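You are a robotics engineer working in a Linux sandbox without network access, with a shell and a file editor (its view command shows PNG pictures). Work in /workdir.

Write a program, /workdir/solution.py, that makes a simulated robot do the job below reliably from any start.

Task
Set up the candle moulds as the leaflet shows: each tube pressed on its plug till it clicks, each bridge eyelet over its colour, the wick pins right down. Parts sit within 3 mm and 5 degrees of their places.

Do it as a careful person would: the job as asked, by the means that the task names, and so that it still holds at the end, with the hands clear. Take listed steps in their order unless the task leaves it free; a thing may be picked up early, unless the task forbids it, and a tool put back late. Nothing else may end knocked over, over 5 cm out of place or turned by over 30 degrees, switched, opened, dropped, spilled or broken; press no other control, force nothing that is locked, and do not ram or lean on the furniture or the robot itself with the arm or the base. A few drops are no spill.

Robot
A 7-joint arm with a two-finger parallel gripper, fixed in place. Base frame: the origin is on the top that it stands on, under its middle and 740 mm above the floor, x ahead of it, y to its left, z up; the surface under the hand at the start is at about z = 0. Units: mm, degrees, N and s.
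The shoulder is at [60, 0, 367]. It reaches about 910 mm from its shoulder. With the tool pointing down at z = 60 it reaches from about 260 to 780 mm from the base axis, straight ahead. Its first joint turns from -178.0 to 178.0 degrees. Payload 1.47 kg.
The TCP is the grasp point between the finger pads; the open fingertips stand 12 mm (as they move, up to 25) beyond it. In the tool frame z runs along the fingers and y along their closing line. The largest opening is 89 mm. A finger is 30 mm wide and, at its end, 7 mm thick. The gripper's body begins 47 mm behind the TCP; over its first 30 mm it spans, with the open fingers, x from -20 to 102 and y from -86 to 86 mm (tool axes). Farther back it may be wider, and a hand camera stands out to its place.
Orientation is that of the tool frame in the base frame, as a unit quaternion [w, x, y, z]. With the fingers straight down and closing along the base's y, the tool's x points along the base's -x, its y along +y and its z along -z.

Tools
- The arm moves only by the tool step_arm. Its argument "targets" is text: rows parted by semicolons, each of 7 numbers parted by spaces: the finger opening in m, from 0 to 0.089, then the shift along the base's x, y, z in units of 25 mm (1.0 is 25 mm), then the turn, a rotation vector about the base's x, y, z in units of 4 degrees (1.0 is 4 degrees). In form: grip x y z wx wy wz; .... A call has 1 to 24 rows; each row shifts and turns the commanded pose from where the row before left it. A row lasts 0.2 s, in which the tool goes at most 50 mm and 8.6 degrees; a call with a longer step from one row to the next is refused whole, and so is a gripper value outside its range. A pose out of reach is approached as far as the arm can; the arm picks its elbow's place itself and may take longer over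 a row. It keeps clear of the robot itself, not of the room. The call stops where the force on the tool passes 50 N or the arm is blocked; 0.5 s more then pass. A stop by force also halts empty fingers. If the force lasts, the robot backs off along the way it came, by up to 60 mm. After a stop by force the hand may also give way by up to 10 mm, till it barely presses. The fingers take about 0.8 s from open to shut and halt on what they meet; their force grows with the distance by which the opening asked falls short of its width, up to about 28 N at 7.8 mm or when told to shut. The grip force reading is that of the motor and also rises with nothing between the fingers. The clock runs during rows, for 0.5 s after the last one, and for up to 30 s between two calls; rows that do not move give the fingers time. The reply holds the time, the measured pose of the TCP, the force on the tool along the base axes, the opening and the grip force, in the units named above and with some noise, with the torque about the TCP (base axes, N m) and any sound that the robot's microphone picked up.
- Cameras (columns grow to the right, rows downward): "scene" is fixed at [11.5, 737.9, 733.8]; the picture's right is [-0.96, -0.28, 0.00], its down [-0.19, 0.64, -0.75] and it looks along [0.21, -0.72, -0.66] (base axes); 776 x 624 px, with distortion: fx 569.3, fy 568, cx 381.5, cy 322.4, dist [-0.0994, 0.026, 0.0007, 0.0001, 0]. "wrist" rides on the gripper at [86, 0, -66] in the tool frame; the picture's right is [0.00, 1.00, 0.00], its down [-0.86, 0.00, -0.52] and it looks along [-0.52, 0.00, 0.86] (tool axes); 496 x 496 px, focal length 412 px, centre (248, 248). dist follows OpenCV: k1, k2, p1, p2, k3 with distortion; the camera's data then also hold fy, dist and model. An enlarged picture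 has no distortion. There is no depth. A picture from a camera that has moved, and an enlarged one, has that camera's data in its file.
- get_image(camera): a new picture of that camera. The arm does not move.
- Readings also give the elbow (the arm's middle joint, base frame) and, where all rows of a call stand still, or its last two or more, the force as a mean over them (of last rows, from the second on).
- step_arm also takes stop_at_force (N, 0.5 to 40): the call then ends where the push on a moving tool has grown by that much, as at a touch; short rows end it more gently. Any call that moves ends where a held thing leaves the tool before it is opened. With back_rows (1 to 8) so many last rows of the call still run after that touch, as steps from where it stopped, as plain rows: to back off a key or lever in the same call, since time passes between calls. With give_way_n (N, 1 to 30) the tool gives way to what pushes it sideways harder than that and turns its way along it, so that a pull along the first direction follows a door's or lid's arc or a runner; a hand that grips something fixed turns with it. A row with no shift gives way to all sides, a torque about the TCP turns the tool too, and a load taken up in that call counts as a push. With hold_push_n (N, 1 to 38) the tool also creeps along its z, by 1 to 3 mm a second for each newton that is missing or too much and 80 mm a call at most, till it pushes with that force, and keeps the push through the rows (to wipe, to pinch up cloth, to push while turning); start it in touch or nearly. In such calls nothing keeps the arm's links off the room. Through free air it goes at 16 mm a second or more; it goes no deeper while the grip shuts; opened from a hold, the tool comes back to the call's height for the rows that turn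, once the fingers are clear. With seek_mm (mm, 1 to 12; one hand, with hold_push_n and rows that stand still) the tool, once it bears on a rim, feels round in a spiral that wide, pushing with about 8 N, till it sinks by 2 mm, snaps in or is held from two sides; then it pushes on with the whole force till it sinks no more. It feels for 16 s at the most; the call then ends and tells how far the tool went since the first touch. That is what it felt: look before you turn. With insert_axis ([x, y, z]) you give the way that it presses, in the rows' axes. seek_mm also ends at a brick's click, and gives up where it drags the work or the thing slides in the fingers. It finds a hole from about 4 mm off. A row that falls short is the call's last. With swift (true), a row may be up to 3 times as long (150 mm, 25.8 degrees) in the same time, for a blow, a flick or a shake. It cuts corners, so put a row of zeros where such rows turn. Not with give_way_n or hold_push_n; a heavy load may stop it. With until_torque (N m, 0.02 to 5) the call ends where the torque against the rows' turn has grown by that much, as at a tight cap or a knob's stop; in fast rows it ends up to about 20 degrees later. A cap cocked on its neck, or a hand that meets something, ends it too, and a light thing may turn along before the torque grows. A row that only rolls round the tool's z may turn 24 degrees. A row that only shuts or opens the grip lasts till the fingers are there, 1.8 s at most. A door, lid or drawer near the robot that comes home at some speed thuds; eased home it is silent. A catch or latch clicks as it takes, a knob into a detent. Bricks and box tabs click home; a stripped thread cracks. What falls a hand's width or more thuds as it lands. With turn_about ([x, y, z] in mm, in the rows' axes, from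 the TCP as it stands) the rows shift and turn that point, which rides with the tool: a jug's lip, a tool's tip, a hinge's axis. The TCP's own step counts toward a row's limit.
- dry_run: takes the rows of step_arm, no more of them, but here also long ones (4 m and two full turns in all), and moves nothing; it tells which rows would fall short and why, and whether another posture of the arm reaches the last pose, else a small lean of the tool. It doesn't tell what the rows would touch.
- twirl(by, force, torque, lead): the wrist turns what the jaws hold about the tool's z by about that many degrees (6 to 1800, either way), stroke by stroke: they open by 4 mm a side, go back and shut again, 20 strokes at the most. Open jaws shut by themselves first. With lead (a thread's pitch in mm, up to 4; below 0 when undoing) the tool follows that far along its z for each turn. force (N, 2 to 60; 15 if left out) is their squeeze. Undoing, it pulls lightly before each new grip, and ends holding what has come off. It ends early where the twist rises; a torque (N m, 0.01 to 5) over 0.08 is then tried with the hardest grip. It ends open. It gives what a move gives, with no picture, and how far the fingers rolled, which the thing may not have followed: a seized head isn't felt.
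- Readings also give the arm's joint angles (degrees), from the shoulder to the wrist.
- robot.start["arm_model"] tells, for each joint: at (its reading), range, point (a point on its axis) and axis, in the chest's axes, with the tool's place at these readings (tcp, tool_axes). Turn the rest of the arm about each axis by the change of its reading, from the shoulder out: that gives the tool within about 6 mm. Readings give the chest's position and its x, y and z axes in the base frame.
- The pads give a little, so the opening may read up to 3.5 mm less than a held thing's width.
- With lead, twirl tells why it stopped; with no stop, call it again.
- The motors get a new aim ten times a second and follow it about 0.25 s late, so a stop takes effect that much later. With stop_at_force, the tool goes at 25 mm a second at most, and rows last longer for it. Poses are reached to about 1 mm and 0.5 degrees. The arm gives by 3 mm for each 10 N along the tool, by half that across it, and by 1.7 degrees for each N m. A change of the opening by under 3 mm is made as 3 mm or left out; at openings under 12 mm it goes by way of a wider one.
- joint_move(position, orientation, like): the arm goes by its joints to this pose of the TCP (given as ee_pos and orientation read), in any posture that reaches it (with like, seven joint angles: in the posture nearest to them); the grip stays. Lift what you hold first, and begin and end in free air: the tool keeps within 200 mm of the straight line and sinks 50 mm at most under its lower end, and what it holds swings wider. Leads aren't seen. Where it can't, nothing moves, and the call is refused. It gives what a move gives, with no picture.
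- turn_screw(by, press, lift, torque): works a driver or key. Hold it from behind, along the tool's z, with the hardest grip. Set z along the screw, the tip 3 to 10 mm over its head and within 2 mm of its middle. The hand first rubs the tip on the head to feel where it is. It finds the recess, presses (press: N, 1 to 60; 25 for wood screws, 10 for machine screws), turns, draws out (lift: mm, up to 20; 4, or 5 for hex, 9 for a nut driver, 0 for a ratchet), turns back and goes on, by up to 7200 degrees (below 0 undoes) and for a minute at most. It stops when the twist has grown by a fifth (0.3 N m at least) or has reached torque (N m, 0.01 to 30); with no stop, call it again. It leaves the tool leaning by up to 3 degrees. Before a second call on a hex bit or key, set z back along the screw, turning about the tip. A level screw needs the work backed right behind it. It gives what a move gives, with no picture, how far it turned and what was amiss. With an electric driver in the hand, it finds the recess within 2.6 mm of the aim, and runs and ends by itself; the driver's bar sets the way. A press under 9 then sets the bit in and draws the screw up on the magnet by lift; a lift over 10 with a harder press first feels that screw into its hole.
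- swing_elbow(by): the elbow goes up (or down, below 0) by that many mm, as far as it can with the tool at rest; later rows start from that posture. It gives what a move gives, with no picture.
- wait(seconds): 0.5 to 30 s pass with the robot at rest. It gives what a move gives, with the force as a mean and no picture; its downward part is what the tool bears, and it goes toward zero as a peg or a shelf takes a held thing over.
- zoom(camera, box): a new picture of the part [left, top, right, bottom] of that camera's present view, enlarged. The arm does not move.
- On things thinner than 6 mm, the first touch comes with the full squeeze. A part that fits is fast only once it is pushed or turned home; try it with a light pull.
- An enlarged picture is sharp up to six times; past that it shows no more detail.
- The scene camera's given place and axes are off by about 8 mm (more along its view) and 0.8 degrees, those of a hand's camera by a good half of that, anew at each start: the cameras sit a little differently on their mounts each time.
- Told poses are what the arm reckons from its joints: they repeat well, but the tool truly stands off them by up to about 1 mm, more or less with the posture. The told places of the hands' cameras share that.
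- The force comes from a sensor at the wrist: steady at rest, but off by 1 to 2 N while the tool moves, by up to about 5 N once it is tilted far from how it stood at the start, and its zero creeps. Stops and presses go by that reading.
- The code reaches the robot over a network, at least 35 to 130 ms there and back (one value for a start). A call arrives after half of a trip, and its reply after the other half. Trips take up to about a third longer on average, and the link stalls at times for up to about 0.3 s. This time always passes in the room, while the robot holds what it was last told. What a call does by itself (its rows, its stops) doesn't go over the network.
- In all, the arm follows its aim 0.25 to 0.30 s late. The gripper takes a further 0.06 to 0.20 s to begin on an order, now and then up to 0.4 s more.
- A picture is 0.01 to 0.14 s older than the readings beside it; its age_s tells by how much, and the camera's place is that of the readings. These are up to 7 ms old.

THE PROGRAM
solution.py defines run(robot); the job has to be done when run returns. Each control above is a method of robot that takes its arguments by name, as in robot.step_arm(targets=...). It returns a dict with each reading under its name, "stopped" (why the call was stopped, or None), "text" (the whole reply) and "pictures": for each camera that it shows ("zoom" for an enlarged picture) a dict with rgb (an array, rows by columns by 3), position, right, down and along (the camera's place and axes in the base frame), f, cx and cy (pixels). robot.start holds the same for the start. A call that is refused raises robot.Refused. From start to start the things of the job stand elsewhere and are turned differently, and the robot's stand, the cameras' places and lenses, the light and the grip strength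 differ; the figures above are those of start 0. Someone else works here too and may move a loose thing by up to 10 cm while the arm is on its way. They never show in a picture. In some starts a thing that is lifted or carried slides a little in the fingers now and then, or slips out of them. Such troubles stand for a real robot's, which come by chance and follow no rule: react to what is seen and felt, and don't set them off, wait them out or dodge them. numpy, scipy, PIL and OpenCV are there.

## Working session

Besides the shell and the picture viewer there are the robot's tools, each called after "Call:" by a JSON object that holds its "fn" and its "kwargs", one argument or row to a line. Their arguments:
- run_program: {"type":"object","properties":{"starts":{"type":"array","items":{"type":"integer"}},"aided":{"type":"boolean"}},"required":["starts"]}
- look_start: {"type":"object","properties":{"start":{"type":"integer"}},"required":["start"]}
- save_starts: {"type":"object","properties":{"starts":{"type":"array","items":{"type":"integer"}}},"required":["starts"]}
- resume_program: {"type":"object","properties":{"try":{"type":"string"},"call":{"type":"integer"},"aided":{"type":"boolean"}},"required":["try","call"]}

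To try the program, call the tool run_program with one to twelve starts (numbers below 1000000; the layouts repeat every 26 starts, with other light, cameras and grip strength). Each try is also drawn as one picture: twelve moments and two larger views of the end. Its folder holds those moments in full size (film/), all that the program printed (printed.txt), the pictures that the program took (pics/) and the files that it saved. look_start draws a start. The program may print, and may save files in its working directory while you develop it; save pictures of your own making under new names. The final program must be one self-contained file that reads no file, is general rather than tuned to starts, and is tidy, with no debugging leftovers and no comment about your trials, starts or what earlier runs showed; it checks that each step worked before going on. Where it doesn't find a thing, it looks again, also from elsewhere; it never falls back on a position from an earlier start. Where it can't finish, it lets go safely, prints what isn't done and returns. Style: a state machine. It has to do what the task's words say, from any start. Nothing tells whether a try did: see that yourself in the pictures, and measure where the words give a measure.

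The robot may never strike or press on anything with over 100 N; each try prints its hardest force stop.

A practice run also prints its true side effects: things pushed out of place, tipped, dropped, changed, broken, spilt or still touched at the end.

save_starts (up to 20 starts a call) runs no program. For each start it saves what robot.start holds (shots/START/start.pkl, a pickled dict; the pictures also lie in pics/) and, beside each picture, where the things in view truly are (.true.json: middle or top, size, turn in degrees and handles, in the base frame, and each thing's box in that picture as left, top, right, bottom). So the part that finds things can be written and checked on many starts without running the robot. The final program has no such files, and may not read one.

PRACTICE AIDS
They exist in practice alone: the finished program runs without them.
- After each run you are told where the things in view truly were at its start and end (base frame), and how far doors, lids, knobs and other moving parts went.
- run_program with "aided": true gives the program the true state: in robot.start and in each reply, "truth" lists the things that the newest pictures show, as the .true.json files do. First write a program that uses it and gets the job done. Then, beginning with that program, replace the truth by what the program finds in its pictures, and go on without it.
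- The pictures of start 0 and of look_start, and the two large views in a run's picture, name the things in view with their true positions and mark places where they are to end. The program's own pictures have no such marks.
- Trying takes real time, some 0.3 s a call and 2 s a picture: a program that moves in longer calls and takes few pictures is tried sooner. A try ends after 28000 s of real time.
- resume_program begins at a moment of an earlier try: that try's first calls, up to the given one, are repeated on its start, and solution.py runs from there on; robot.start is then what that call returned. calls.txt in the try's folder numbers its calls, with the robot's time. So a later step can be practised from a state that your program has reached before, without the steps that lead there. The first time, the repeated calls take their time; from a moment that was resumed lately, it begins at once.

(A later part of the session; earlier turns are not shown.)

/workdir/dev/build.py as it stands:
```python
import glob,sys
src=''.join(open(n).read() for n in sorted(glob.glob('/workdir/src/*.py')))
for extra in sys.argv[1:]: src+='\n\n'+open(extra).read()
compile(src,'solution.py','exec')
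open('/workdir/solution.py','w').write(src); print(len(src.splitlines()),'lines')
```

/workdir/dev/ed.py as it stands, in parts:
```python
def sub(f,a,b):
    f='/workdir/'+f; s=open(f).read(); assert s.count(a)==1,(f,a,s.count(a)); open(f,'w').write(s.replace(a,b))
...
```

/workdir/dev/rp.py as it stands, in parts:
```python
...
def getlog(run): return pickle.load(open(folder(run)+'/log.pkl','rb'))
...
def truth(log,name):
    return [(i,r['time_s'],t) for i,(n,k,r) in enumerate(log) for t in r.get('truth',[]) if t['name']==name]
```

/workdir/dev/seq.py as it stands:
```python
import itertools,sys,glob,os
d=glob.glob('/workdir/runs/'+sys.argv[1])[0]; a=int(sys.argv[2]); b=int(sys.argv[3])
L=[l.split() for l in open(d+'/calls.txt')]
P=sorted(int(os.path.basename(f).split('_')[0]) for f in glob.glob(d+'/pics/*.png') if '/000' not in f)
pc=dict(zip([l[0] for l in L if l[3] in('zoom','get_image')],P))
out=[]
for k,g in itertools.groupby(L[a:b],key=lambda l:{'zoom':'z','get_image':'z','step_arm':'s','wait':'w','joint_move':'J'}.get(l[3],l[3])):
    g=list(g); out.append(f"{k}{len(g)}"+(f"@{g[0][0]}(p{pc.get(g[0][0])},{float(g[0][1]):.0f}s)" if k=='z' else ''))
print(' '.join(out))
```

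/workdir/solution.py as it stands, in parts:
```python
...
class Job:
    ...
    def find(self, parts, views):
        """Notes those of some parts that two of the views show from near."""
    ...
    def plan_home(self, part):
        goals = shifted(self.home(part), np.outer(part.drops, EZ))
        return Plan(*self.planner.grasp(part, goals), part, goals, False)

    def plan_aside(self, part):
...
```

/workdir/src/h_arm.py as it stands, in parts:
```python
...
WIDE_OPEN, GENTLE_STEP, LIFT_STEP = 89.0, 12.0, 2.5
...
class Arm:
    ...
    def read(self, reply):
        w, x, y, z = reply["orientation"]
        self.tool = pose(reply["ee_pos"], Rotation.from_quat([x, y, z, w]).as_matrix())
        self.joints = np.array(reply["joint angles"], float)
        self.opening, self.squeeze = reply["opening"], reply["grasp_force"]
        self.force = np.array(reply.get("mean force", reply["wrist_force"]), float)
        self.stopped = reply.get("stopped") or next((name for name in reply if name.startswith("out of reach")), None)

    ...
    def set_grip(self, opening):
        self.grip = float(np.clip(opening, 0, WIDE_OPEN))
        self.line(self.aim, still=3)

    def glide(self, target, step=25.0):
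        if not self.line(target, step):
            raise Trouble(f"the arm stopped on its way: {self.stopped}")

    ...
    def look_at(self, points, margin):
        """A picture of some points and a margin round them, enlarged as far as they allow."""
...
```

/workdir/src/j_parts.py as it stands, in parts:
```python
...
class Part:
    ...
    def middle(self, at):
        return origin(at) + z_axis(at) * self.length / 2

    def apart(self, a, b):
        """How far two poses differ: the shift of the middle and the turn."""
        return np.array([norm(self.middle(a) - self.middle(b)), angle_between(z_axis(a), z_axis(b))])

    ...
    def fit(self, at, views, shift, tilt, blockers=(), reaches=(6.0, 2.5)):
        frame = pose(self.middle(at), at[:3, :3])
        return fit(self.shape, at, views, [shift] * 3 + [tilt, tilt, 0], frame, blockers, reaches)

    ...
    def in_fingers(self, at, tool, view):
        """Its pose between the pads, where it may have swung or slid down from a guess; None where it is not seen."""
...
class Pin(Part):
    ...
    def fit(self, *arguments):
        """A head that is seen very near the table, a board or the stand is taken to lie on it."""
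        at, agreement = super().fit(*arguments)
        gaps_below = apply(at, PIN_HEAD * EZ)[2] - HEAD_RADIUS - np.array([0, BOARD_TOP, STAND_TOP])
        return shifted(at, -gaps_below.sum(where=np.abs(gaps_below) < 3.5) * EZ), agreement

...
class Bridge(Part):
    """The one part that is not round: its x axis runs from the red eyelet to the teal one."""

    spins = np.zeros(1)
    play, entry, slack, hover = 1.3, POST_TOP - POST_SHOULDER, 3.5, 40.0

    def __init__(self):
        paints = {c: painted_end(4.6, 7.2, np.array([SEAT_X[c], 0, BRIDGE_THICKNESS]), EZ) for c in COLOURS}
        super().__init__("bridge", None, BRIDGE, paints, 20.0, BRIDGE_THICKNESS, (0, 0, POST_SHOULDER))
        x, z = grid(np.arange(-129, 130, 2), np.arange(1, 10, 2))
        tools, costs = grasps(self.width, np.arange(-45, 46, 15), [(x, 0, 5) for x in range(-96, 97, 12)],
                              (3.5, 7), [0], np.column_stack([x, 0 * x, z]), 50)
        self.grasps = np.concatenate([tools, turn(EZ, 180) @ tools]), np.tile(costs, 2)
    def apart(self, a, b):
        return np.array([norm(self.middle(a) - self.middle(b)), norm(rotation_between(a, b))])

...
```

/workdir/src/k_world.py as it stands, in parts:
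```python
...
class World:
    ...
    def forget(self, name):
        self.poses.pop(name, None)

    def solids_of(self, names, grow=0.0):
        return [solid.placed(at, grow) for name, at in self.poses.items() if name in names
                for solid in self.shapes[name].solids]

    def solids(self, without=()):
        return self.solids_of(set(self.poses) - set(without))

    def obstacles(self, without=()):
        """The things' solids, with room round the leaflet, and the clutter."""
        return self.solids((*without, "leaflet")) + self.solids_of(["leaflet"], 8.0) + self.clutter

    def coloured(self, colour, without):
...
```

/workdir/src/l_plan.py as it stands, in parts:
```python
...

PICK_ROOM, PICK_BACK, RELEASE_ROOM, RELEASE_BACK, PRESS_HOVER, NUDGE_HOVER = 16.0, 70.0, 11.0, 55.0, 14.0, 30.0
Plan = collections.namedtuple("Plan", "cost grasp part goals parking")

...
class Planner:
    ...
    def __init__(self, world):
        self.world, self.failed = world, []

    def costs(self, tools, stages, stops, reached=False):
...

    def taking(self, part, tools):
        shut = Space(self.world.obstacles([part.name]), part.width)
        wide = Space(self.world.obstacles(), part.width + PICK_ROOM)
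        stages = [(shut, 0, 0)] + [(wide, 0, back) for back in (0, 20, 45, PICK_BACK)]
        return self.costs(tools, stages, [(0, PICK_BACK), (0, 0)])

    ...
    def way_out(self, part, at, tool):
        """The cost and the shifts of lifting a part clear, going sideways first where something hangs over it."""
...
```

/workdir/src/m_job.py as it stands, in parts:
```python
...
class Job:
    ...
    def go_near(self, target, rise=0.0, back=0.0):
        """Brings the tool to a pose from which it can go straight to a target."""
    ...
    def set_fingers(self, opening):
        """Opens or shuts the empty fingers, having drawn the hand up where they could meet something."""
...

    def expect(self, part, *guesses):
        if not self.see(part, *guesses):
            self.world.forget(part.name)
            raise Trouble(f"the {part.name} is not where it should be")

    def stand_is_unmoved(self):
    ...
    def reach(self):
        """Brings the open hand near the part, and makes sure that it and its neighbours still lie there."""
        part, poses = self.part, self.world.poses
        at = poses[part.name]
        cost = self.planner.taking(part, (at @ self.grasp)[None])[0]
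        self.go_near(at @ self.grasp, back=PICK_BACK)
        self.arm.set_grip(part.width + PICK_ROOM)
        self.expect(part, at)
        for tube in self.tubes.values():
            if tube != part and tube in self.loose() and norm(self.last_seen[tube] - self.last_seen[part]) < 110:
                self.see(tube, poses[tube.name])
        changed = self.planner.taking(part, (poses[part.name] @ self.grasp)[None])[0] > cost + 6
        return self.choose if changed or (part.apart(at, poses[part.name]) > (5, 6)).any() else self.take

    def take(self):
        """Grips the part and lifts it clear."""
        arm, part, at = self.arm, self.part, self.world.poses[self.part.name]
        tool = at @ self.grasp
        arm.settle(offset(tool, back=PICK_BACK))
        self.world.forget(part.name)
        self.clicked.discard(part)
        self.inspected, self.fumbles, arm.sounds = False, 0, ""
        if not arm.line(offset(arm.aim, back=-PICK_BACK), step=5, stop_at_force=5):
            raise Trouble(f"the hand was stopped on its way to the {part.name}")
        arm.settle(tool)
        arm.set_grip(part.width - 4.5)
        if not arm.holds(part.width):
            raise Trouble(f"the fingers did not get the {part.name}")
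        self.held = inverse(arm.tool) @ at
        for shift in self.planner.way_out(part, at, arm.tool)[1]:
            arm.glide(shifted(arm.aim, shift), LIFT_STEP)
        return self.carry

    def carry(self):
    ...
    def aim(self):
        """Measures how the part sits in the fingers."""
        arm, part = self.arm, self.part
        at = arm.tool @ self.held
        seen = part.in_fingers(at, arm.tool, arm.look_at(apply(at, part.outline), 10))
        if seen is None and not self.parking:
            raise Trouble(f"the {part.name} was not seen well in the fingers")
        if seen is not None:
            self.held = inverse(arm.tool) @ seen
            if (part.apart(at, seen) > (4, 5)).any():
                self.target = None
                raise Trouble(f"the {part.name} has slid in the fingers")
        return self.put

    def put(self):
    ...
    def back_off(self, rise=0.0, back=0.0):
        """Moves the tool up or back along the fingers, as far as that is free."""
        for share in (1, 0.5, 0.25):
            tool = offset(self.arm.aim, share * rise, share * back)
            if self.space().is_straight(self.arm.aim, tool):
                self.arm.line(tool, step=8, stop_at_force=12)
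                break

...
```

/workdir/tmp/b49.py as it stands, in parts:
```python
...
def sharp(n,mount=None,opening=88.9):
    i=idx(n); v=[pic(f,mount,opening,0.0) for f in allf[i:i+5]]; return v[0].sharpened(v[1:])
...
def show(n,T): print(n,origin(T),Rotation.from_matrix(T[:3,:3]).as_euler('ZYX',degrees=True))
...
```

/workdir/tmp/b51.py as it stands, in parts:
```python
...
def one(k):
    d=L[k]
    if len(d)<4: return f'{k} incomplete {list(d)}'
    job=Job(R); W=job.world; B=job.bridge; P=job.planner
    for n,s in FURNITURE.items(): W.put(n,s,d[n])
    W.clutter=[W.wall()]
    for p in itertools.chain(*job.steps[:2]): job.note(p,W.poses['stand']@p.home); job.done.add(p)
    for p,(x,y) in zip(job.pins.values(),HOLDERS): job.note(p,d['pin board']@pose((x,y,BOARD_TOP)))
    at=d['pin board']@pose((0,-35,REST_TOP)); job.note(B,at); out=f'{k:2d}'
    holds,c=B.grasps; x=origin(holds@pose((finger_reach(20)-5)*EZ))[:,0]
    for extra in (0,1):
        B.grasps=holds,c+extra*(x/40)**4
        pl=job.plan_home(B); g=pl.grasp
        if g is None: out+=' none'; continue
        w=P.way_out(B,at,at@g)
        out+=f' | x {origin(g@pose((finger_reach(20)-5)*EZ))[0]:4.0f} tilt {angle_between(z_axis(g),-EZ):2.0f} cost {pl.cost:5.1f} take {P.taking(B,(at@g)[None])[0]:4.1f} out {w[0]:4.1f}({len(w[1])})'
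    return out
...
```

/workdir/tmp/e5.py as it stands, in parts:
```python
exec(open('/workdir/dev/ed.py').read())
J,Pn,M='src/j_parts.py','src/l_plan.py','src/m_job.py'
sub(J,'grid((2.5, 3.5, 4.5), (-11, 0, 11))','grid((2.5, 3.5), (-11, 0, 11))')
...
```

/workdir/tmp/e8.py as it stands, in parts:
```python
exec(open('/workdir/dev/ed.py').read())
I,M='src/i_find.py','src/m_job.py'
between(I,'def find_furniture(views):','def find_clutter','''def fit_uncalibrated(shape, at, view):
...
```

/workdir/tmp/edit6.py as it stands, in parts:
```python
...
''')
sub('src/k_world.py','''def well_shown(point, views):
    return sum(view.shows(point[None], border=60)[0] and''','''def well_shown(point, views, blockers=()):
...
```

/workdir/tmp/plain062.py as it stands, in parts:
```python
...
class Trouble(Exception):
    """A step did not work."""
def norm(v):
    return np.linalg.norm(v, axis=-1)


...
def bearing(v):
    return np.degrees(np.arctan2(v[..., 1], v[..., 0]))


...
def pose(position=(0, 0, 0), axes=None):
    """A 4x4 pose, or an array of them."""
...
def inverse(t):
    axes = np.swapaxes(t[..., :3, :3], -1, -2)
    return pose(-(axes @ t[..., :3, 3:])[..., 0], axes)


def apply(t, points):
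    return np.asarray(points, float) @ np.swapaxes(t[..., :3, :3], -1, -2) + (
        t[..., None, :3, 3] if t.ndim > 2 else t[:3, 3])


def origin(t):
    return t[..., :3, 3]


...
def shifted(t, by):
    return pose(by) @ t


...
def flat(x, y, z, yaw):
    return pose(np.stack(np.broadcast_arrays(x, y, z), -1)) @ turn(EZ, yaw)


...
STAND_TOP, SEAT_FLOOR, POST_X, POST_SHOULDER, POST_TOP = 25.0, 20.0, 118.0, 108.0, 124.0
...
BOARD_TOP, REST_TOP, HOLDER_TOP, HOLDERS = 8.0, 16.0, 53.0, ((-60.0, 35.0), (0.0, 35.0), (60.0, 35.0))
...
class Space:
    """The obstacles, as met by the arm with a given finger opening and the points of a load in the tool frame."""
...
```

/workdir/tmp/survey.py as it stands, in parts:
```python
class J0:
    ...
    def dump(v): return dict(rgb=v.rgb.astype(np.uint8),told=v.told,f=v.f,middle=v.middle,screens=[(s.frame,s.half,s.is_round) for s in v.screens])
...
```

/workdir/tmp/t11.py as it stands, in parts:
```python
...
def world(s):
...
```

```bash
cd /workdir && python - <<'E'
exec(open('dev/ed.py').read())
sub('src/k_world.py','''    def obstacles(self, without=()):
        """The things' solids, with room round the leaflet, and the clutter."""
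        return self.solids((*without, "leaflet")) + self.solids_of(["leaflet"], 8.0) + self.clutter
''','''    def obstacles(self, without=(), margin=8.0):
        """The things' solids, with a margin round the leaflet, and the clutter."""
        return self.solids((*without, "leaflet")) + self.solids_of(["leaflet"], margin) + self.clutter
''')
sub('src/l_plan.py','''PICK_ROOM, PICK_BACK, RELEASE_ROOM, RELEASE_BACK, PRESS_HOVER, NUDGE_HOVER = 16.0, 70.0, 11.0, 55.0, 14.0, 30.0
''','''PICK_ROOM, NARROW_ROOM, RELEASE_ROOM = 16.0, 7.0, 11.0
PICK_BACK, RELEASE_BACK, PRESS_HOVER, NUDGE_HOVER = 70.0, 55.0, 14.0, 30.0
''')
sub('src/l_plan.py','''        self.world, self.failed = world, []
''','''        self.world, self.failed, self.cramped = world, [], set()
''')
sub('src/l_plan.py','''    def taking(self, part, tools):
        shut = Space(self.world.obstacles([part.name]), part.width)
        wide = Space(self.world.obstacles(), part.width + PICK_ROOM)
''','''    def room(self, part):
        """By how much the fingers open wider than a part to take it."""
        return NARROW_ROOM if part in self.cramped else PICK_ROOM

    def taking(self, part, tools):
        room = self.room(part)
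        shut = Space(self.world.obstacles([part.name], room / 2), part.width)
        wide = Space(self.world.obstacles([], room / 2), part.width + room)
''')
sub('src/m_job.py','''        self.world.forget(part.name)
        raise Trouble(f"the {part.name} cannot be taken where it lies")
''','''        self.planner.cramped.update(parts)
        self.world.forget(part.name)
        raise Trouble(f"the {part.name} cannot be taken where it lies")
''')
sub('src/m_job.py','''        at = poses[part.name]
        cost = self.planner.taking(part, (at @ self.grasp)[None])[0]
        self.go_near(at @ self.grasp, back=PICK_BACK)
        self.arm.set_grip(part.width + PICK_ROOM)
''','''        at, opening = poses[part.name], part.width + self.planner.room(part)
        cost = self.planner.taking(part, (at @ self.grasp)[None])[0]
        self.set_fingers(min(self.arm.grip, opening))
        self.go_near(at @ self.grasp, back=PICK_BACK)
        self.arm.set_grip(opening)
''')
sub('src/m_job.py','''        self.held = inverse(arm.tool) @ at
        for shift in self.planner.way_out(part, at, arm.tool)[1]:
            arm.glide(shifted(arm.aim, shift), LIFT_STEP)
''','''        self.held = inverse(arm.tool) @ at
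        for shift in self.planner.way_out(part, at, arm.tool)[1]:
            arm.glide(shifted(arm.aim, shift), LIFT_STEP)
        self.planner.cramped.discard(part)
''')
sub('src/m_job.py','''        """Measures how the part sits in the fingers."""
        arm, part = self.arm, self.part
        at = arm.tool @ self.held
        seen = part.in_fingers(at, arm.tool, arm.look_at(apply(at, part.outline), 10))
        if seen is None and not self.parking:
            raise Trouble(f"the {part.name} was not seen well in the fingers")
        if seen is not None:
            self.held = inverse(arm.tool) @ seen
            if (part.apart(at, seen) > (4, 5)).any():
                self.target = None
                raise Trouble(f"the {part.name} has slid in the fingers")
        return self.put
''','''        """Measures how the part sits in the fingers; failing that, from higher up, where it surely hangs free."""
        if not self.see_held() and not self.parking:
            self.back_off(rise=40)
            if not self.see_held():
                raise Trouble(f"the {self.part.name} was not seen well in the fingers")
        return self.put
''')
sub('src/m_job.py','''    def expect(self, part, *guesses):
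''','''    def see_held(self):
        """Looks at the part in the fingers and notes how it sits; tells whether it was seen."""
        arm, part = self.arm, self.part
        at = arm.tool @ self.held
        seen = part.in_fingers(at, arm.tool, arm.look_at(apply(at, part.outline), 10))
        if seen is not None:
            self.held = inverse(arm.tool) @ seen
            if (part.apart(at, seen) > (4, 5)).any():
                self.target = None
                raise Trouble(f"the {part.name} has slid in the fingers")
        return seen is not None

    def expect(self, part, *guesses):
''')
sub('src/j_parts.py','play, entry, slack, hover = 1.3, POST_TOP - POST_SHOULDER, 3.5, 40.0','play, entry, slack, hover = 1.3, POST_TOP - POST_SHOULDER, 3.5, 70.0')
sub('src/j_parts.py','''        frame = pose(self.middle(at), at[:3, :3])
        return fit(self.shape, at, views, [shift] * 3 + [tilt, tilt / 4, tilt / 4], frame, blockers, reaches)''','''        """Where it is seen about level and very near the table or a board, it is taken to lie flat on that."""
        frame = pose(self.middle(at), at[:3, :3])
        at, agreement = fit(self.shape, at, views, [shift] * 3 + [tilt, tilt / 4, tilt / 4], frame, blockers, reaches)
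        for floor in (0, BOARD_TOP):
            lying = flat(*origin(at)[:2], floor, bearing(at[:3, 0]))
            if norm(apply(at, self.outline) - apply(lying, self.outline)).max() < 3:
                return lying, agreement
        return at, agreement''')
E
python dev/lint.py; sed -i 's/for extra in (0,1):/for extra in (0,):/' tmp/b51.py; timeout 300 python tmp/b51.py 2>&1 | tail -30 | cut -c1-200; cat dev/snap.py dev/cont.py dev/wrap.py | cut -c1-220
```

```text
 0 | x   96 tilt  0 cost  26.5 take  1.7 out  0.6(3)
 1 | x   12 tilt 15 cost  18.7 take  9.6 out  0.0(1)
 2 | x   96 tilt  0 cost  38.6 take  1.7 out  0.6(3)
 3 | x  -85 tilt 30 cost  41.8 take 12.0 out  9.0(3)
 4 | x  -84 tilt 15 cost  37.4 take 10.9 out  2.8(3)
 5 | x   12 tilt 15 cost  19.6 take  9.6 out  0.0(1)
 6 | x   84 tilt 15 cost  28.6 take  2.9 out  1.7(3)
 7 | x   12 tilt 15 cost  27.5 take 11.6 out  2.1(1)
 8 | x   12 tilt 15 cost  19.6 take  9.8 out  0.1(1)
 9 | x   96 tilt 15 cost  31.7 take  3.0 out  1.1(3)
10 | x   12 tilt 15 cost  24.3 take 11.8 out  2.6(1)
11 | x   96 tilt  0 cost  28.8 take  1.7 out  2.9(3)
12 | x   84 tilt  0 cost  31.7 take  5.4 out  3.3(3)
13 | x  -84 tilt  0 cost  26.3 take  4.5 out  1.7(1)
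14 | x   12 tilt 15 cost  20.5 take  9.6 out  0.0(1)
15 | x   96 tilt  0 cost  30.4 take  1.7 out  2.9(3)
16 | x   24 tilt  0 cost  38.4 take 16.3 out  9.8(3)
17 | x   84 tilt 15 cost  30.7 take  4.1 out  0.4(1)
18 | x   84 tilt 15 cost  30.0 take  3.0 out  0.5(3)
19 | x   96 tilt  0 cost  29.2 take  1.7 out  2.9(3)
20 | x   84 tilt  0 cost  32.7 take  5.4 out  3.3(3)
21 | x  -85 tilt 30 cost  42.2 take 16.2 out  2.8(3)
22 | x   12 tilt 15 cost  19.4 take  9.6 out  0.0(1)
23 | x   12 tilt 15 cost  19.1 take  9.6 out  0.0(1)
24 | x  -96 tilt  0 cost  27.8 take  3.1 out  0.6(1)
25 | x   84 tilt 15 cost  27.9 take  3.9 out  0.9(1)
"""python dev/snap.py run upto : replay a try (with its own solution.py) through call `upto` and store the job's knowledge in tmp/snap.pkl (for dev/cont.py)"""
import sys; sys.path.insert(0,'/workdir/dev')
from rp import *
G,job,R=replay(sys.argv[1],int(sys.argv[2])+1)
w=job.world; N=lambda s:[p.name for p in s]
pickle.dump(dict(poses=dict(w.poses),clutter=[(s.frame,s.half,s.is_round) for s in w.clutter],spots=w.bare_spots,mount=job.arm.mount,done=N(job.done),clicked=N(job.clicked),set_aside=N(job.set_aside),
  last={p.name:v for p,v in job.last_seen.items()},part=job.part and job.part.name,held=job.held,goals=job.goals,grip=job.arm.grip,parking=job.parking),open('/workdir/tmp/snap.pkl','wb'))
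print(N(job.done),job.part and job.part.name,job.held is not None,list(w.poses))
def _load(job):
    d=_pickle.load(open('/workdir/tmp/snap.pkl','rb')); P={p.name:p for p in job.parts}; w=job.world
    fix=lambda t: pose(origin(t),Rotation.from_matrix(t[:3,:3]).as_matrix())
    for n,at in d['poses'].items(): w.put(n,FURNITURE.get(n) or P[n].shape,fix(at))
    w.clutter=[Solid(*s) for s in d['clutter']]; w.bare_spots=d['spots']; job.arm.mount=d['mount']; job.arm.calibrated=job.ready=True; job.arm.grip=d['grip']
    job.done,job.clicked,job.set_aside=({P[n] for n in d[k]} for k in('done','clicked','set_aside')); job.last_seen={P[n]:v for n,v in d['last'].items()}
    job.part=P.get(d['part']); job.held=d['held']; job.goals=d['goals']; job.parking=d['parking']
    return P
def _survey(job):
    job.arm.rest(0.5); job.arm.aim=job.arm.tool
    P=_load(job)
    if 'hook' in globals(): return hook(job,P)
    return job.choose if job.held is None else job.get_free
Job.survey=_survey
import pickle as _pickle, time as _time, traceback as _tb
class Recorder:
    def __init__(s, robot):
        s._r=robot; s.start=robot.start if 'ee_pos' in robot.start else robot.wait(seconds=0.5); s.Refused=robot.Refused; s.log=[('start',{},s.slim(s.start))]; s.truth={}; s.t=0
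    def slim(s,r):
        r=dict(r)
        if r.get('pictures'): r['pictures']={k:dict(p,rgb=int(np.asarray(p['rgb'])[::7,::7,:3].sum())) for k,p in r['pictures'].items()}
        return r
    def __getattr__(s,name):
        def f(**kw):
            try: r=getattr(s._r,name)(**kw)
            except s.Refused as e:
                s.log.append((name,kw,{'refused':str(e)})); TRACE[-1:]==[f'  !refused {name} {e}'] or TR(f'  !refused {name} {e}'); raise
            s.log.append((name,kw,s.slim(r))); s.t=r.get('time_s',s.t)
            if r.get('stopped') and 'as was asked' not in r['stopped']: TR(f"  !{len(s.log)-1} {name} stopped: {r['stopped'][:90]}")
            if r.get('heard'): TR(f"  !{len(s.log)-1} heard {r['heard']} F={r.get('wrist_force')}")
            return r
        return f
TRACE=[]
def TR(t): TRACE.append(t)
_fit=fit; FITS=[]
def fit(shape,at,views,*a,**k):
    r=_fit(shape,at,views,*a,**k); FITS.append((shape,at,None,r)); return r
def _r(v): return np.round(v,1).tolist()
def traced(job,robot,name):
    f=getattr(job,name)
    def g():
        if robot.t>2600 and name!='finish': TR('CUT'); return None
        n=len(robot.log); FITS.clear(); t=_time.time(); k=len(TRACE); note=''
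        try: return f()
        except Trouble as e: note=f' TROUBLE {e}'; raise
        except ValueError: note=' TROUBLE '+_tb.format_exc(); raise
        finally:
            p=job.part
            if name in('reach','carry','aim','let_go','inspect','finish_part'):
                note=note+''.join(f' [{r[1]:.2f} d{_r(origin(r[0])-origin(at))} r{norm(rotation_between(at,r[0])):.1f}]'.replace(', ',',') for _,at,_,r in FITS)
            if name=='put' and job.held is not None: note=f' h={job.arm.tool[2,3]-(job.goal@inverse(job.held))[2,3]:.1f} calls={len(robot.log)-n}'+note
            if name=='finish_part' and len(robot.log)>n: note=f' F={max(r.get("mean force",[0,0,0])[2] for _,_,r in robot.log[n:]):.0f} lean={angle_between(z_axis(job.arm.tool),-EZ):.0f} q5={job.arm.joints[4]:.0f}'+note
            if name=='take': note=' park'*job.parking+f' open={job.arm.opening} lean={angle_between(z_axis(job.arm.tool),-EZ):.0f}'+note
            if name=='calibrate': note=f" mount {_r(origin(job.arm.mount))} {np.round(rotation_between(np.eye(4),job.arm.mount),2)} stand {_r(origin(job.world.poses['stand'])[:2])} {bearing(job.world.poses['stand'][:3,0]
            if name=='take_stock': note=f' missing {[q.name for q in job.missing()]}'+note
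            if name!='choose' or note: TRACE.insert(k,f"{n} {robot.t:.0f}s {name} {p.name.replace('wick ','')[:10] if p else ''}{note}")
    g.__name__=name
    setattr(job,name,g)
def final(log):
    """true end state relative to the stand, where the run is aided"""
    T={}; pins=[]
    for n,k,r in log:
        ts=r.get('truth',[])
        for t in ts: T[t['name']]=t
        if any(t['name']=='wick pin' for t in ts): pins=(pins+[t for t in ts if t['name']=='wick pin'])[-9:]
    if 'candle mould stand' not in T: return ''
    st=T['candle mould stand']; B=inverse(flat(*st['centre'][:2],0,st['yaw'])); o=''
    for names,z in ((['red mould plug','yellow mould plug','teal mould plug'],31),(['slim mould tube','middle mould tube','stout mould tube'],69),(['pin bridge'],113)):
        for n,x in zip(names,(-70,-6,66) if len(names)>1 else (0,)):
            d=apply(B,np.array(T[n]['centre'],float))-(x,0,z) if n in T else np.full(3,99.)
            o+=f" {n[:3]}:{norm(d[:2]):.0f},{d[2]:.0f}"+(f"/{T[n]['tilt']}" if n in T and T[n]['tilt'] else '')
    for x in (-70,-6,66):
        d,t=min(((apply(B,np.array(t['centre'],float))-(x,0,81),t) for t in pins[::-1]),key=lambda e:norm(e[0])//4,default=(np.full(3,99.),{'tilt':0}))
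        o+=f" pin:{norm(d[:2]):.0f},{d[2]:.0f}"+(f"/{t['tilt']}" if t['tilt'] else '')
    return o
def run(robot):
    import builtins; globals()['print']=lambda m,*a: None if str(m).startswith('Setback') else builtins.print(m,*a)
    robot=Recorder(robot); job=Job(robot); t0=_time.time()
    for name in 'survey calibrate take_stock search inspect choose nudge reach take carry choose_other_place set_down aim put let_go finish_part get_free finish'.split():
        if hasattr(job,name): traced(job,robot,name)
    try: job.run()
    except Exception: TR(_tb.format_exc()); print('CRASH')
    TR('FINAL '+final(robot.log))
    TR(f'end {robot.t:.0f}s real {_time.time()-t0:.0f}s calls {len(robot.log)}')
    open('trace.txt','w').write('\n'.join(TRACE)+'\n')
    if not (type(robot._r).__name__=='Replay'): _pickle.dump(robot.log,open('log.pkl','wb'))
    return job if (type(robot._r).__name__=='Replay') else None
```

```bash
cd /workdir && cat > tmp/b52.py <<'E'
import sys; sys.path.insert(0,'tmp')
from b49 import *
P=job.planner; P.cramped.add(B)
for ns in ((838,846,855),(866,874,883),(895,902,910),(951,960,969)):
    W.forget('bridge'); job.find([B],[sharp(n,mount) for n in ns]); at=W.poses['bridge']; show('dropped',at)
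    h=job.plan_home(B); print('home',h.cost); 
    if h.grasp is not None: show(' grasp',h.grasp); print(P.way_out(B,at,at@h.grasp))
t=time.time(); a=job.plan_aside(B); print('aside',a.cost,time.time()-t)
N=lambda s:[p.name for p in s]
pickle.dump(dict(poses=dict(W.poses),clutter=[(s.frame,s.half,s.is_round) for s in W.clutter],spots=W.bare_spots,mount=mount,done=N(job.done),clicked=N(job.tubes.values()),set_aside=[],
  last={p.name:v for p,v in job.last_seen.items()},part='bridge',held=None,goals=None,grip=89.0,parking=False),open('/workdir/tmp/snap.pkl','wb'))
print(list(W.poses))
E
timeout 550 python tmp/b52.py 2>&1 | tail -30 | cut -c1-250
sed -i "s/job.last_seen={P\[n\]:v for n,v in d\['last'\].items()}/job.last_seen={P[n]:v for n,v in d['last'].items()}; job.set_aside=collections.Counter(job.set_aside)/" dev/cont.py; python dev/build.py dev/wrap.py dev/cont.py
```

```text
dropped [ 389.73 -111.27    2.53] [-141.84    1.86    1.11]
home 41.3913146977675
 grasp [-72.     0.    26.75] [180.   0. 180.]
(np.float64(0.14681961860114007), [array([ 0.,  0., 45.])])
dropped [ 388.87 -111.6     3.61] [-141.77    2.     -0.56]
home 49.53484101167832
 grasp [-24.     0.    26.75] [180.   0. 180.]
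(np.float64(1.2307974988799883), [array([ 0.,  0., 45.])])
dropped [ 389.16 -111.22    3.59] [-141.82    1.89    0.22]
home 41.8023969881368
 grasp [-72.     0.    26.75] [180.   0. 180.]
(np.float64(0.14358369593008455), [array([ 0.,  0., 45.])])
dropped [ 388.01 -111.02    2.88] [-141.9     1.76    0.2 ]
home 42.724497831228
 grasp [-72.     0.    26.75] [180.   0. 180.]
(np.float64(0.14274461274542402), [array([ 0.,  0., 45.])])
aside 53.21781389203224 2.187793731689453
['stand', 'tube board', 'pin board', 'leaflet', 'red plug', 'yellow plug', 'teal plug', 'red tube', 'yellow tube', 'teal tube', 'wick pin (red)', 'wick pin (yellow)', 'wick pin (teal)', 'bridge']
2528 lines
```

Call:
{"fn": "resume_program", "kwargs": {
  "try": "062_start1049",
  "call": 919,
  "aided": true
}}

```text
start 1049: the program ran to its end; ended at 2063 s after 608 calls; force stops 0; side effects: none; picture: runs/063_start1049/film.png
truly, at the start (base frame, mm): candle mould stand middle [288.0, -107.0, 62.0], turned -138.0 degrees; red mould plug middle [329.0, 143.0, 19.0], turned -79.0 degrees; wick pin middle [87.0, -230.0, 63.0], turned -135.0 degrees; yellow mould plug middle [422.0, 73.0, 19.0], turned -120.0 degrees; wick pin middle [45.0, -272.0, 63.0], turned -135.0 degrees; teal mould plug middle [480.0, 35.0, 19.0], turned -134.0 degrees; wick pin middle [3.0, -315.0, 63.0], turned -135.0 degrees; pin bridge middle [-4.0, -223.0, 21.0], turned -135.0 degrees; slim mould tube middle [402.0, 198.0, 24.0], turned -114.0 degrees; middle mould tube middle [458.0, 136.0, 28.0], turned 175.0 degrees; stout mould tube middle [556.0, 70.0, 32.0], turned -148.0 degrees; pin board middle [21.0, -247.0, 27.0], turned -135.0 degrees; leaflet middle [416.0, -286.0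, 133.0], turned -133.0 degrees; teal t-shirt middle [19.0, -533.0, 30.0], its own corners (two of the hem, then the upper outer ends) [[-31.0, -506.0, 1.0], [22.0, -470.0, 1.0], [74.0, -452.0, 1.0], [38.0, -577.0, 1.0]], the middle of its top edge [47.0, -488.0, 33.0], 21% lying open
truly, at the end (base frame, mm): candle mould stand middle [288.0, -107.0, 62.0], turned -138.0 degrees; red mould plug middle [340.0, -60.0, 31.0], turned -125.0 degrees; wick pin middle [340.0, -60.0, 80.0], turned -92.0 degrees; yellow mould plug middle [293.0, -103.0, 31.0], turned -64.0 degrees; wick pin middle [292.0, -103.0, 80.0], turned -8.0 degrees; teal mould plug middle [238.0, -151.0, 31.0], turned -136.0 degrees; wick pin middle [238.0, -151.0, 80.0], turned -152.0 degrees; pin bridge middle [287.0, -107.0, 113.0], turned -138.0 degrees; slim mould tube middle [340.0, -60.0, 69.0], turned 54.0 degrees; middle mould tube middle [293.0, -103.0, 69.0], turned 23.0 degrees; stout mould tube middle [238.0, -151.0, 69.0], turned 8.0 degrees; leaflet middle [416.0, -286.0, 133.0], turned -133.0 degrees; pin board middle [4.0, -235.0, 27.0], turned -141.0 degrees
The candle moulds are set up.
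```

```bash
cd /workdir; cut -c1-190 runs/063_start1049/trace.txt | head -60
```

```text
1 1246s survey bridge
2 1246s choose bridge TROUBLE the bridge cannot be taken where it lies
2 1252s get_free bridge
4 1273s search bridge
29 1300s reach bridge [0.74 d[-0.5,-0.0,1.0] r0.3] [0.74 d[-0.4,0.0,1.1] r0.5]
43 1321s take bridge open=20.1 lean=2
54 1336s carry bridge [0.92 d[0.3,-0.5,-0.1] r0.0]
65 1336s aim bridge [0.82 d[0.3,-0.5,-0.2] r0.3] [0.82 d[0.3,-0.5,-0.2] r0.3]
70 1351s put bridge h=0.1 calls=9
79 1355s let_go bridge [0.72 d[0.5,-0.3,0.4] r0.1] [0.73 d[0.5,-0.3,0.4] r0.1]
86 1355s finish_part bridge
86 1375s reach pin (yello [0.97 d[1.1,-1.1,0.9] r0.7]
96 1397s take pin (yello open=14.9 lean=1
108 1400s carry pin (yello TROUBLE the arm stopped on its way: stopped in row 3: the held thing left the tool; the commanded pose is now the measured one
  !109 step_arm stopped: stopped in row 3: the held thing left the tool; the commanded pose is now the measured one
  !109 heard thud F=[-1.6, -0.7, 0.4]
110 1407s get_free pin (yello
114 1429s inspect pin (yello [0.68 d[-0.6,-0.3,-0.0] r0.0] [0.68 d[-0.0,0.5,-0.0] r0.6] [0.25 d[-0.4,0.5,0.0] r0.5] [0.64 d[-0.2,0.4,-0.8] r0.6] [0.68 d[-0.5,0.7,-1.4] r0.5] [0.86 d[-0.3,0.1
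141 1452s search pin (yello
166 1477s reach pin (teal) [0.91 d[0.6,0.4,1.5] r1.0]
176 1495s take pin (teal) open=9.9 lean=1 TROUBLE the arm stopped on its way: stopped in row 8: the held thing left the tool; the commanded pose is now the measured one
  !186 step_arm stopped: stopped in row 8: the held thing left the tool; the commanded pose is now the measured one
187 1502s get_free pin (teal)
191 1522s inspect pin (teal) [0.68 d[0.1,-0.1,-0.0] r0.0] [0.68 d[0.1,-2.7,-0.0] r0.6] [0.29 d[-3.9,-4.3,0.0] r0.2] [0.66 d[-0.3,0.1,0.1] r0.2] [0.66 d[-0.3,0.1,0.1] r0.2] [0.84 d[-0.5,0.3,-
217 1549s search pin (teal)
242 1568s reach pin (teal) [0.95 d[-0.3,0.5,0.7] r0.2]
252 1586s take pin (teal) open=14.9 lean=2
261 1613s carry pin (teal) [0.88 d[0.4,-0.6,0.4] r0.0]
282 1613s aim pin (teal) [0.97 d[-3.2,-0.3,0.9] r2.6] [0.96 d[-3.3,-0.4,0.7] r2.8]
283 1632s put pin (teal) h=-0.6 calls=10
293 1635s let_go pin (teal) [0.93 d[0.3,-0.6,-0.4] r0.1]
296 1635s finish_part pin (teal)
296 1654s reach pin (red) [0.93 d[-4.4,-1.5,0.9] r3.2]
308 1665s reach pin (red) [0.96 d[-0.6,0.4,0.4] r0.3]
315 1685s take pin (red) open=14.9 lean=14
326 1712s carry pin (red) [0.88 d[1.4,-0.3,0.3] r0.2]
346 1712s aim pin (red) [0.93 d[1.8,0.5,-1.4] r0.8] [0.93 d[1.9,0.5,-1.5] r1.0]
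347 1744s put pin (red) h=91.5 calls=26 TROUBLE the wick pin (red) did not go in
373 1747s get_free pin (red)
375 1761s carry pin (red) [0.94 d[0.7,-0.3,-0.0] r0.2]
388 1761s aim pin (red) TROUBLE the wick pin (red) has slid in the fingers [0.96 d[-2.4,11.5,0.4] r5.8] [0.96 d[-2.9,12.3,0.6] r6.4]
389 1764s get_free pin (red)
391 1769s carry pin (red) [0.97 d[1.2,-0.5,-0.0] r0.3]
396 1769s aim pin (red) [0.95 d[-0.6,-0.2,0.1] r0.2] [0.95 d[-0.6,-0.2,0.1] r0.2]
397 1783s put pin (red) h=-0.8 calls=7
404 1787s let_go pin (red) [0.92 d[0.8,-0.9,-0.6] r0.1]
407 1787s finish_part pin (red)
407 1810s nudge pin (yello
418 1835s search pin (yello
444 1860s reach pin (yello [0.91 d[0.3,0.2,0.3] r0.3]
455 1869s reach pin (yello [0.93 d[-0.0,-0.1,0.5] r0.1]
462 1885s take pin (yello park open=2.6 lean=4
470 1926s carry pin (yello
504 1926s aim pin (yello [0.95 d[0.2,-0.2,1.5] r0.6] [0.95 d[0.2,-0.1,2.0] r0.8]
505 1940s put pin (yello h=0.0 calls=9
514 1943s let_go pin (yello [0.79 d[-0.9,-0.7,-0.2] r0.5] [0.80 d[-0.8,-0.6,-0.3] r0.5]
517 1956s reach pin (yello [0.85 d[0.1,0.6,0.3] r0.3]
527 1975s take pin (yello open=14.9 lean=10
538 2019s carry pin (yello [0.73 d[-0.8,-0.7,-0.1] r0.1]
572 2019s aim pin (yello [0.96 d[0.7,0.1,-0.3] r0.4] [0.96 d[0.7,0.1,-0.3] r0.4]
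```

```bash
cd /workdir && python dev/lint.py; python dev/build.py && cp solution.py tmp/plain064.py; python - <<'E'
import sys; sys.path.insert(0,'dev')
from rp import *
L=getlog('063_start1049')
for name in ('pin board','leaflet','candle mould stand'):
    last=None; li=None
    for i,t,d in truth(L,name):
        k=(d['centre'],d['yaw'])
        if k!=last: print(name,'call',i,'(last seen',li,')',t,k)
        last=k; li=i
for i in list(range(96,112))+list(range(407,419)):
    n,k,r=L[i]; print(i,n,r.get('ee_pos'),r.get('wrist_force'),(r.get('stopped') or '')[:50])
E
tail -12 runs/063_start1049/trace.txt | cut -c1-190
```

```text
2437 lines
514 1943s let_go pin (yello [0.79 d[-0.9,-0.7,-0.2] r0.5] [0.80 d[-0.8,-0.6,-0.3] r0.5]
517 1956s reach pin (yello [0.85 d[0.1,0.6,0.3] r0.3]
527 1975s take pin (yello open=14.9 lean=10
538 2019s carry pin (yello [0.73 d[-0.8,-0.7,-0.1] r0.1]
572 2019s aim pin (yello [0.96 d[0.7,0.1,-0.3] r0.4] [0.96 d[0.7,0.1,-0.3] r0.4]
573 2034s put pin (yello h=-2.7 calls=7
580 2037s let_go pin (yello [0.91 d[0.1,-1.0,-0.8] r0.4]
583 2037s finish_part pin (yello
583 2059s inspect pin (yello [0.78 d[-0.1,-0.7,-0.0] r0.1] [0.85 d[-0.1,0.0,-0.4] r0.4] [0.82 d[-0.1,0.1,0.0] r0.2] [0.76 d[0.1,-0.0,-0.3] r0.5] [0.75 d[0.1,-0.0,-0.3] r0.5] [0.83 d[-0.4,-0.
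608 2063s finish pin (yello
FINAL  red:0,0 yel:1,0 tea:1,0 sli:0,0 mid:1,0 sto:1,0 pin:1,0/180 pin:0,-1 pin:0,-1 pin:1,-1
end 2063s real 843s calls 609Traceback (most recent call last):
  File "<stdin>", line 6, in <module>
  File "/workdir/dev/rp.py", line 36, in truth
    return [(i,r['time_s'],t) for i,(n,k,r) in enumerate(log) for t in r.get('truth',[]) if t['name']==name]
               ~^^^^^^^^^^
KeyError: 'time_s'
```

```bash
cd /workdir && sed -i "s/(i,r\['time_s'\],t)/(i,r.get('time_s'),t)/" dev/rp.py && python - <<'E'
import sys; sys.path.insert(0,'dev')
from rp import *
L=getlog('063_start1049')
for name in ('pin board','leaflet','candle mould stand','pin bridge'):
    last=None; li=None
    for i,t,d in truth(L,name):
        k=(d['centre'],d['yaw'],d['tilt'])
        if k!=last: print(name,'call',i,'(last seen',li,')',k)
        last=k; li=i
for i in list(range(407,419)):
    n,k,r=L[i]; print(i,n,r.get('ee_pos'),r.get('wrist_force'),(r.get('stopped') or '')[:50])
E
grep -h FINAL runs/05[23]_*/trace.txt runs/046_*/trace.txt | cut -c1-120; python dev/seq.py 063_start1049 0 110
```

```text
pin board call 14 (last seen None ) ([21.0, -247.0, 27.0], -135.0, 0)
pin board call 258 (last seen 257 ) ([18.0, -248.0, 27.0], -136.0, 0)
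pin board call 416 (last seen 415 ) ([4.0, -235.0, 27.0], -141.0, 0)
leaflet call 0 (last seen None ) ([416.0, -286.0, 133.0], -133.0, 0)
candle mould stand call 0 (last seen None ) ([288.0, -107.0, 62.0], -138.0, 0)
pin bridge call 0 (last seen None ) ([387.0, -111.0, 9.0], -142.0, 178)
pin bridge call 52 (last seen 51 ) ([388.0, -112.0, 9.0], -142.0, 178)
pin bridge call 53 (last seen 52 ) ([388.0, -112.0, 54.0], -142.0, 178)
pin bridge call 54 (last seen 53 ) ([371.0, -119.0, 105.0], -141.0, 180)
pin bridge call 55 (last seen 54 ) ([348.0, -119.0, 149.0], -140.0, 179)
pin bridge call 56 (last seen 55 ) ([320.0, -115.0, 184.0], -139.0, 180)
pin bridge call 57 (last seen 56 ) ([289.0, -108.0, 212.0], -138.0, 179)
pin bridge call 58 (last seen 57 ) ([289.0, -107.0, 182.0], -138.0, 179)
pin bridge call 62 (last seen 61 ) ([288.0, -108.0, 183.0], -138.0, 179)
pin bridge call 63 (last seen 62 ) ([289.0, -107.0, 183.0], -138.0, 179)
pin bridge call 71 (last seen 70 ) ([287.0, -107.0, 182.0], -138.0, 179)
pin bridge call 72 (last seen 71 ) ([288.0, -107.0, 182.0], -138.0, 180)
pin bridge call 73 (last seen 72 ) ([288.0, -107.0, 182.0], -138.0, 179)
pin bridge call 74 (last seen 73 ) ([288.0, -107.0, 132.0], -138.0, 179)
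pin bridge call 75 (last seen 74 ) ([289.0, -108.0, 133.0], -138.0, 179)
pin bridge call 76 (last seen 75 ) ([287.0, -107.0, 133.0], -138.0, 179)
pin bridge call 77 (last seen 76 ) ([288.0, -107.0, 132.0], -138.0, 180)
pin bridge call 78 (last seen 77 ) ([288.0, -107.0, 113.0], -138.0, 180)
pin bridge call 578 (last seen 577 ) ([287.0, -107.0, 113.0], -138.0, 180)
407 step_arm [344.5, -65.0, 205.5] [-1.2, 0.1, 1.3] 
408 joint_move [150.6, -394.7, 92.1] [-1.5, -0.1, 0.8] 
409 step_arm [151.1, -394.3, 62.3] [-0.9, -0.3, 1.5] 
410 wait [151.2, -394.2, 62.3] [-1.1, -0.4, 1.5] 
411 step_arm [151.2, -394.2, 62.4] [-1.2, -0.6, 1.4] 
412 step_arm [151.2, -394.2, 62.4] [-1.1, -0.4, 1.5] 
413 step_arm [150.3, -394.8, 61.2] [-1.0, -0.4, 1.5] 
414 step_arm [151.4, -394.4, 62.4] [-1.2, 0.0, 1.3] 
415 step_arm [151.5, -394.4, 31.1] [-1.2, -0.2, 1.3] 
416 step_arm [126.4, -369.2, 31.9] [0.2, -1.2, 1.2] 
417 step_arm [125.8, -368.3, 61.9] [-0.9, -0.4, 1.4] 
418 step_arm [125.8, -369.2, 211.6] [-1.1, -0.2, 1.1] 
FINAL  red:1,-0 yel:0,-0 tea:1,-0 sli:1,-0 mid:0,-0 sto:1,-0 pin:1,-0 pin:1,-1 pin:1,-1 pin:1,-1
FINAL  red:1,0 yel:1,0 tea:0,0 sli:1,0 mid:1,0 sto:0,0 pin:1,0 pin:2,-1 pin:2,-1 pin:1,-1
FINAL  red:0,0 yel:0,0 tea:1,0 sli:0,0 mid:0,0 sto:1,0 pin:1,0 pin:1,-1 pin:1,-1 pin:1,-1
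FINAL  red:0,0 yel:1,0 tea:1,0 sli:0,0 mid:1,0 sto:1,0 pin:0,0 pin:1,-1 pin:0,-1 pin:1,-1
FINAL  red:0,0 yel:1,0 tea:1,0 sli:0,0 mid:1,0 sto:1,0 pin:1,0 pin:1,-1 pin:1,-1 pin:1,-1
FINAL  red:1,0 yel:0,0 tea:1,0 sli:1,0 mid:0,0 sto:1,0 pin:1,0 pin:2,-1 pin:1,-1 pin:0,-1
FINAL  red:0,0 yel:0,0 tea:1,0 sli:0,0 mid:0,0 sto:1,0 pin:1,0 pin:0,-1 pin:1,-1 pin:2,-1
FINAL  red:1,0 yel:1,0 tea:1,0 sli:1,0 mid:1,0 sto:1,0 pin:1,0 pin:1,-1 pin:1,-1 pin:2,-1
FINAL  red:1,0 yel:1,0 tea:0,0 sli:1,0 mid:1,0 sto:0,0 pin:1,0 pin:1,-1 pin:2,-1 pin:1,-1/1
FINAL  red:2,0 yel:1,0 tea:0,0 sli:2,0 mid:1,0 sto:0,0 pin:1,0 pin:2,-1 pin:1,-1 pin:1,-1
FINAL  red:1,0 yel:0,0 tea:1,0 sli:1,0 mid:0,0 sto:1,0 pin:0,0 pin:1,-1 pin:1,-1 pin:1,-1
FINAL  red:1,0 yel:1,0 tea:1,0 sli:1,0 mid:1,0 sto:1,0 pin:0,0 pin:1,-1 pin:0,-1 pin:1,-1
FINAL  red:2,0 yel:0,0 tea:1,0 sli:2,0 mid:0,0 sto:1,0 pin:1,0 pin:2,-1 pin:1,-1 pin:1,-1
FINAL  red:1,0 yel:0,0 tea:1,0 sli:1,0 mid:0,0 sto:1,0 pin:1,0 pin:1,-1 pin:1,-1 pin:1,-1
s1 J2 w1 z1@5(p984,7s) J1 w1 z1@8(p985,10s) J1 w1 z1@11(p986,13s) J1 w1 z1@14(p987,17s) J1 w1 z1@17(p988,20s) J1 w1 z5@20(p991,38s) J1 w1 z5@27(p1000,44s) J2 w1 z5@35(p1014,54s) J1 w1 z5@42(p1040,60s) J2 w1 z5@50(p1045,67s) J2 w1 z5@58(p1062,72s) J3 w1 z5@67(p1099,86s) J1 w1 z5@74(p1107,90s) J2 w1 z5@82(p1117,98s) J2 w1 s2 z2@92(p1126,138s) J1 w1 s2 z2@98(p1131,144s) s11
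```

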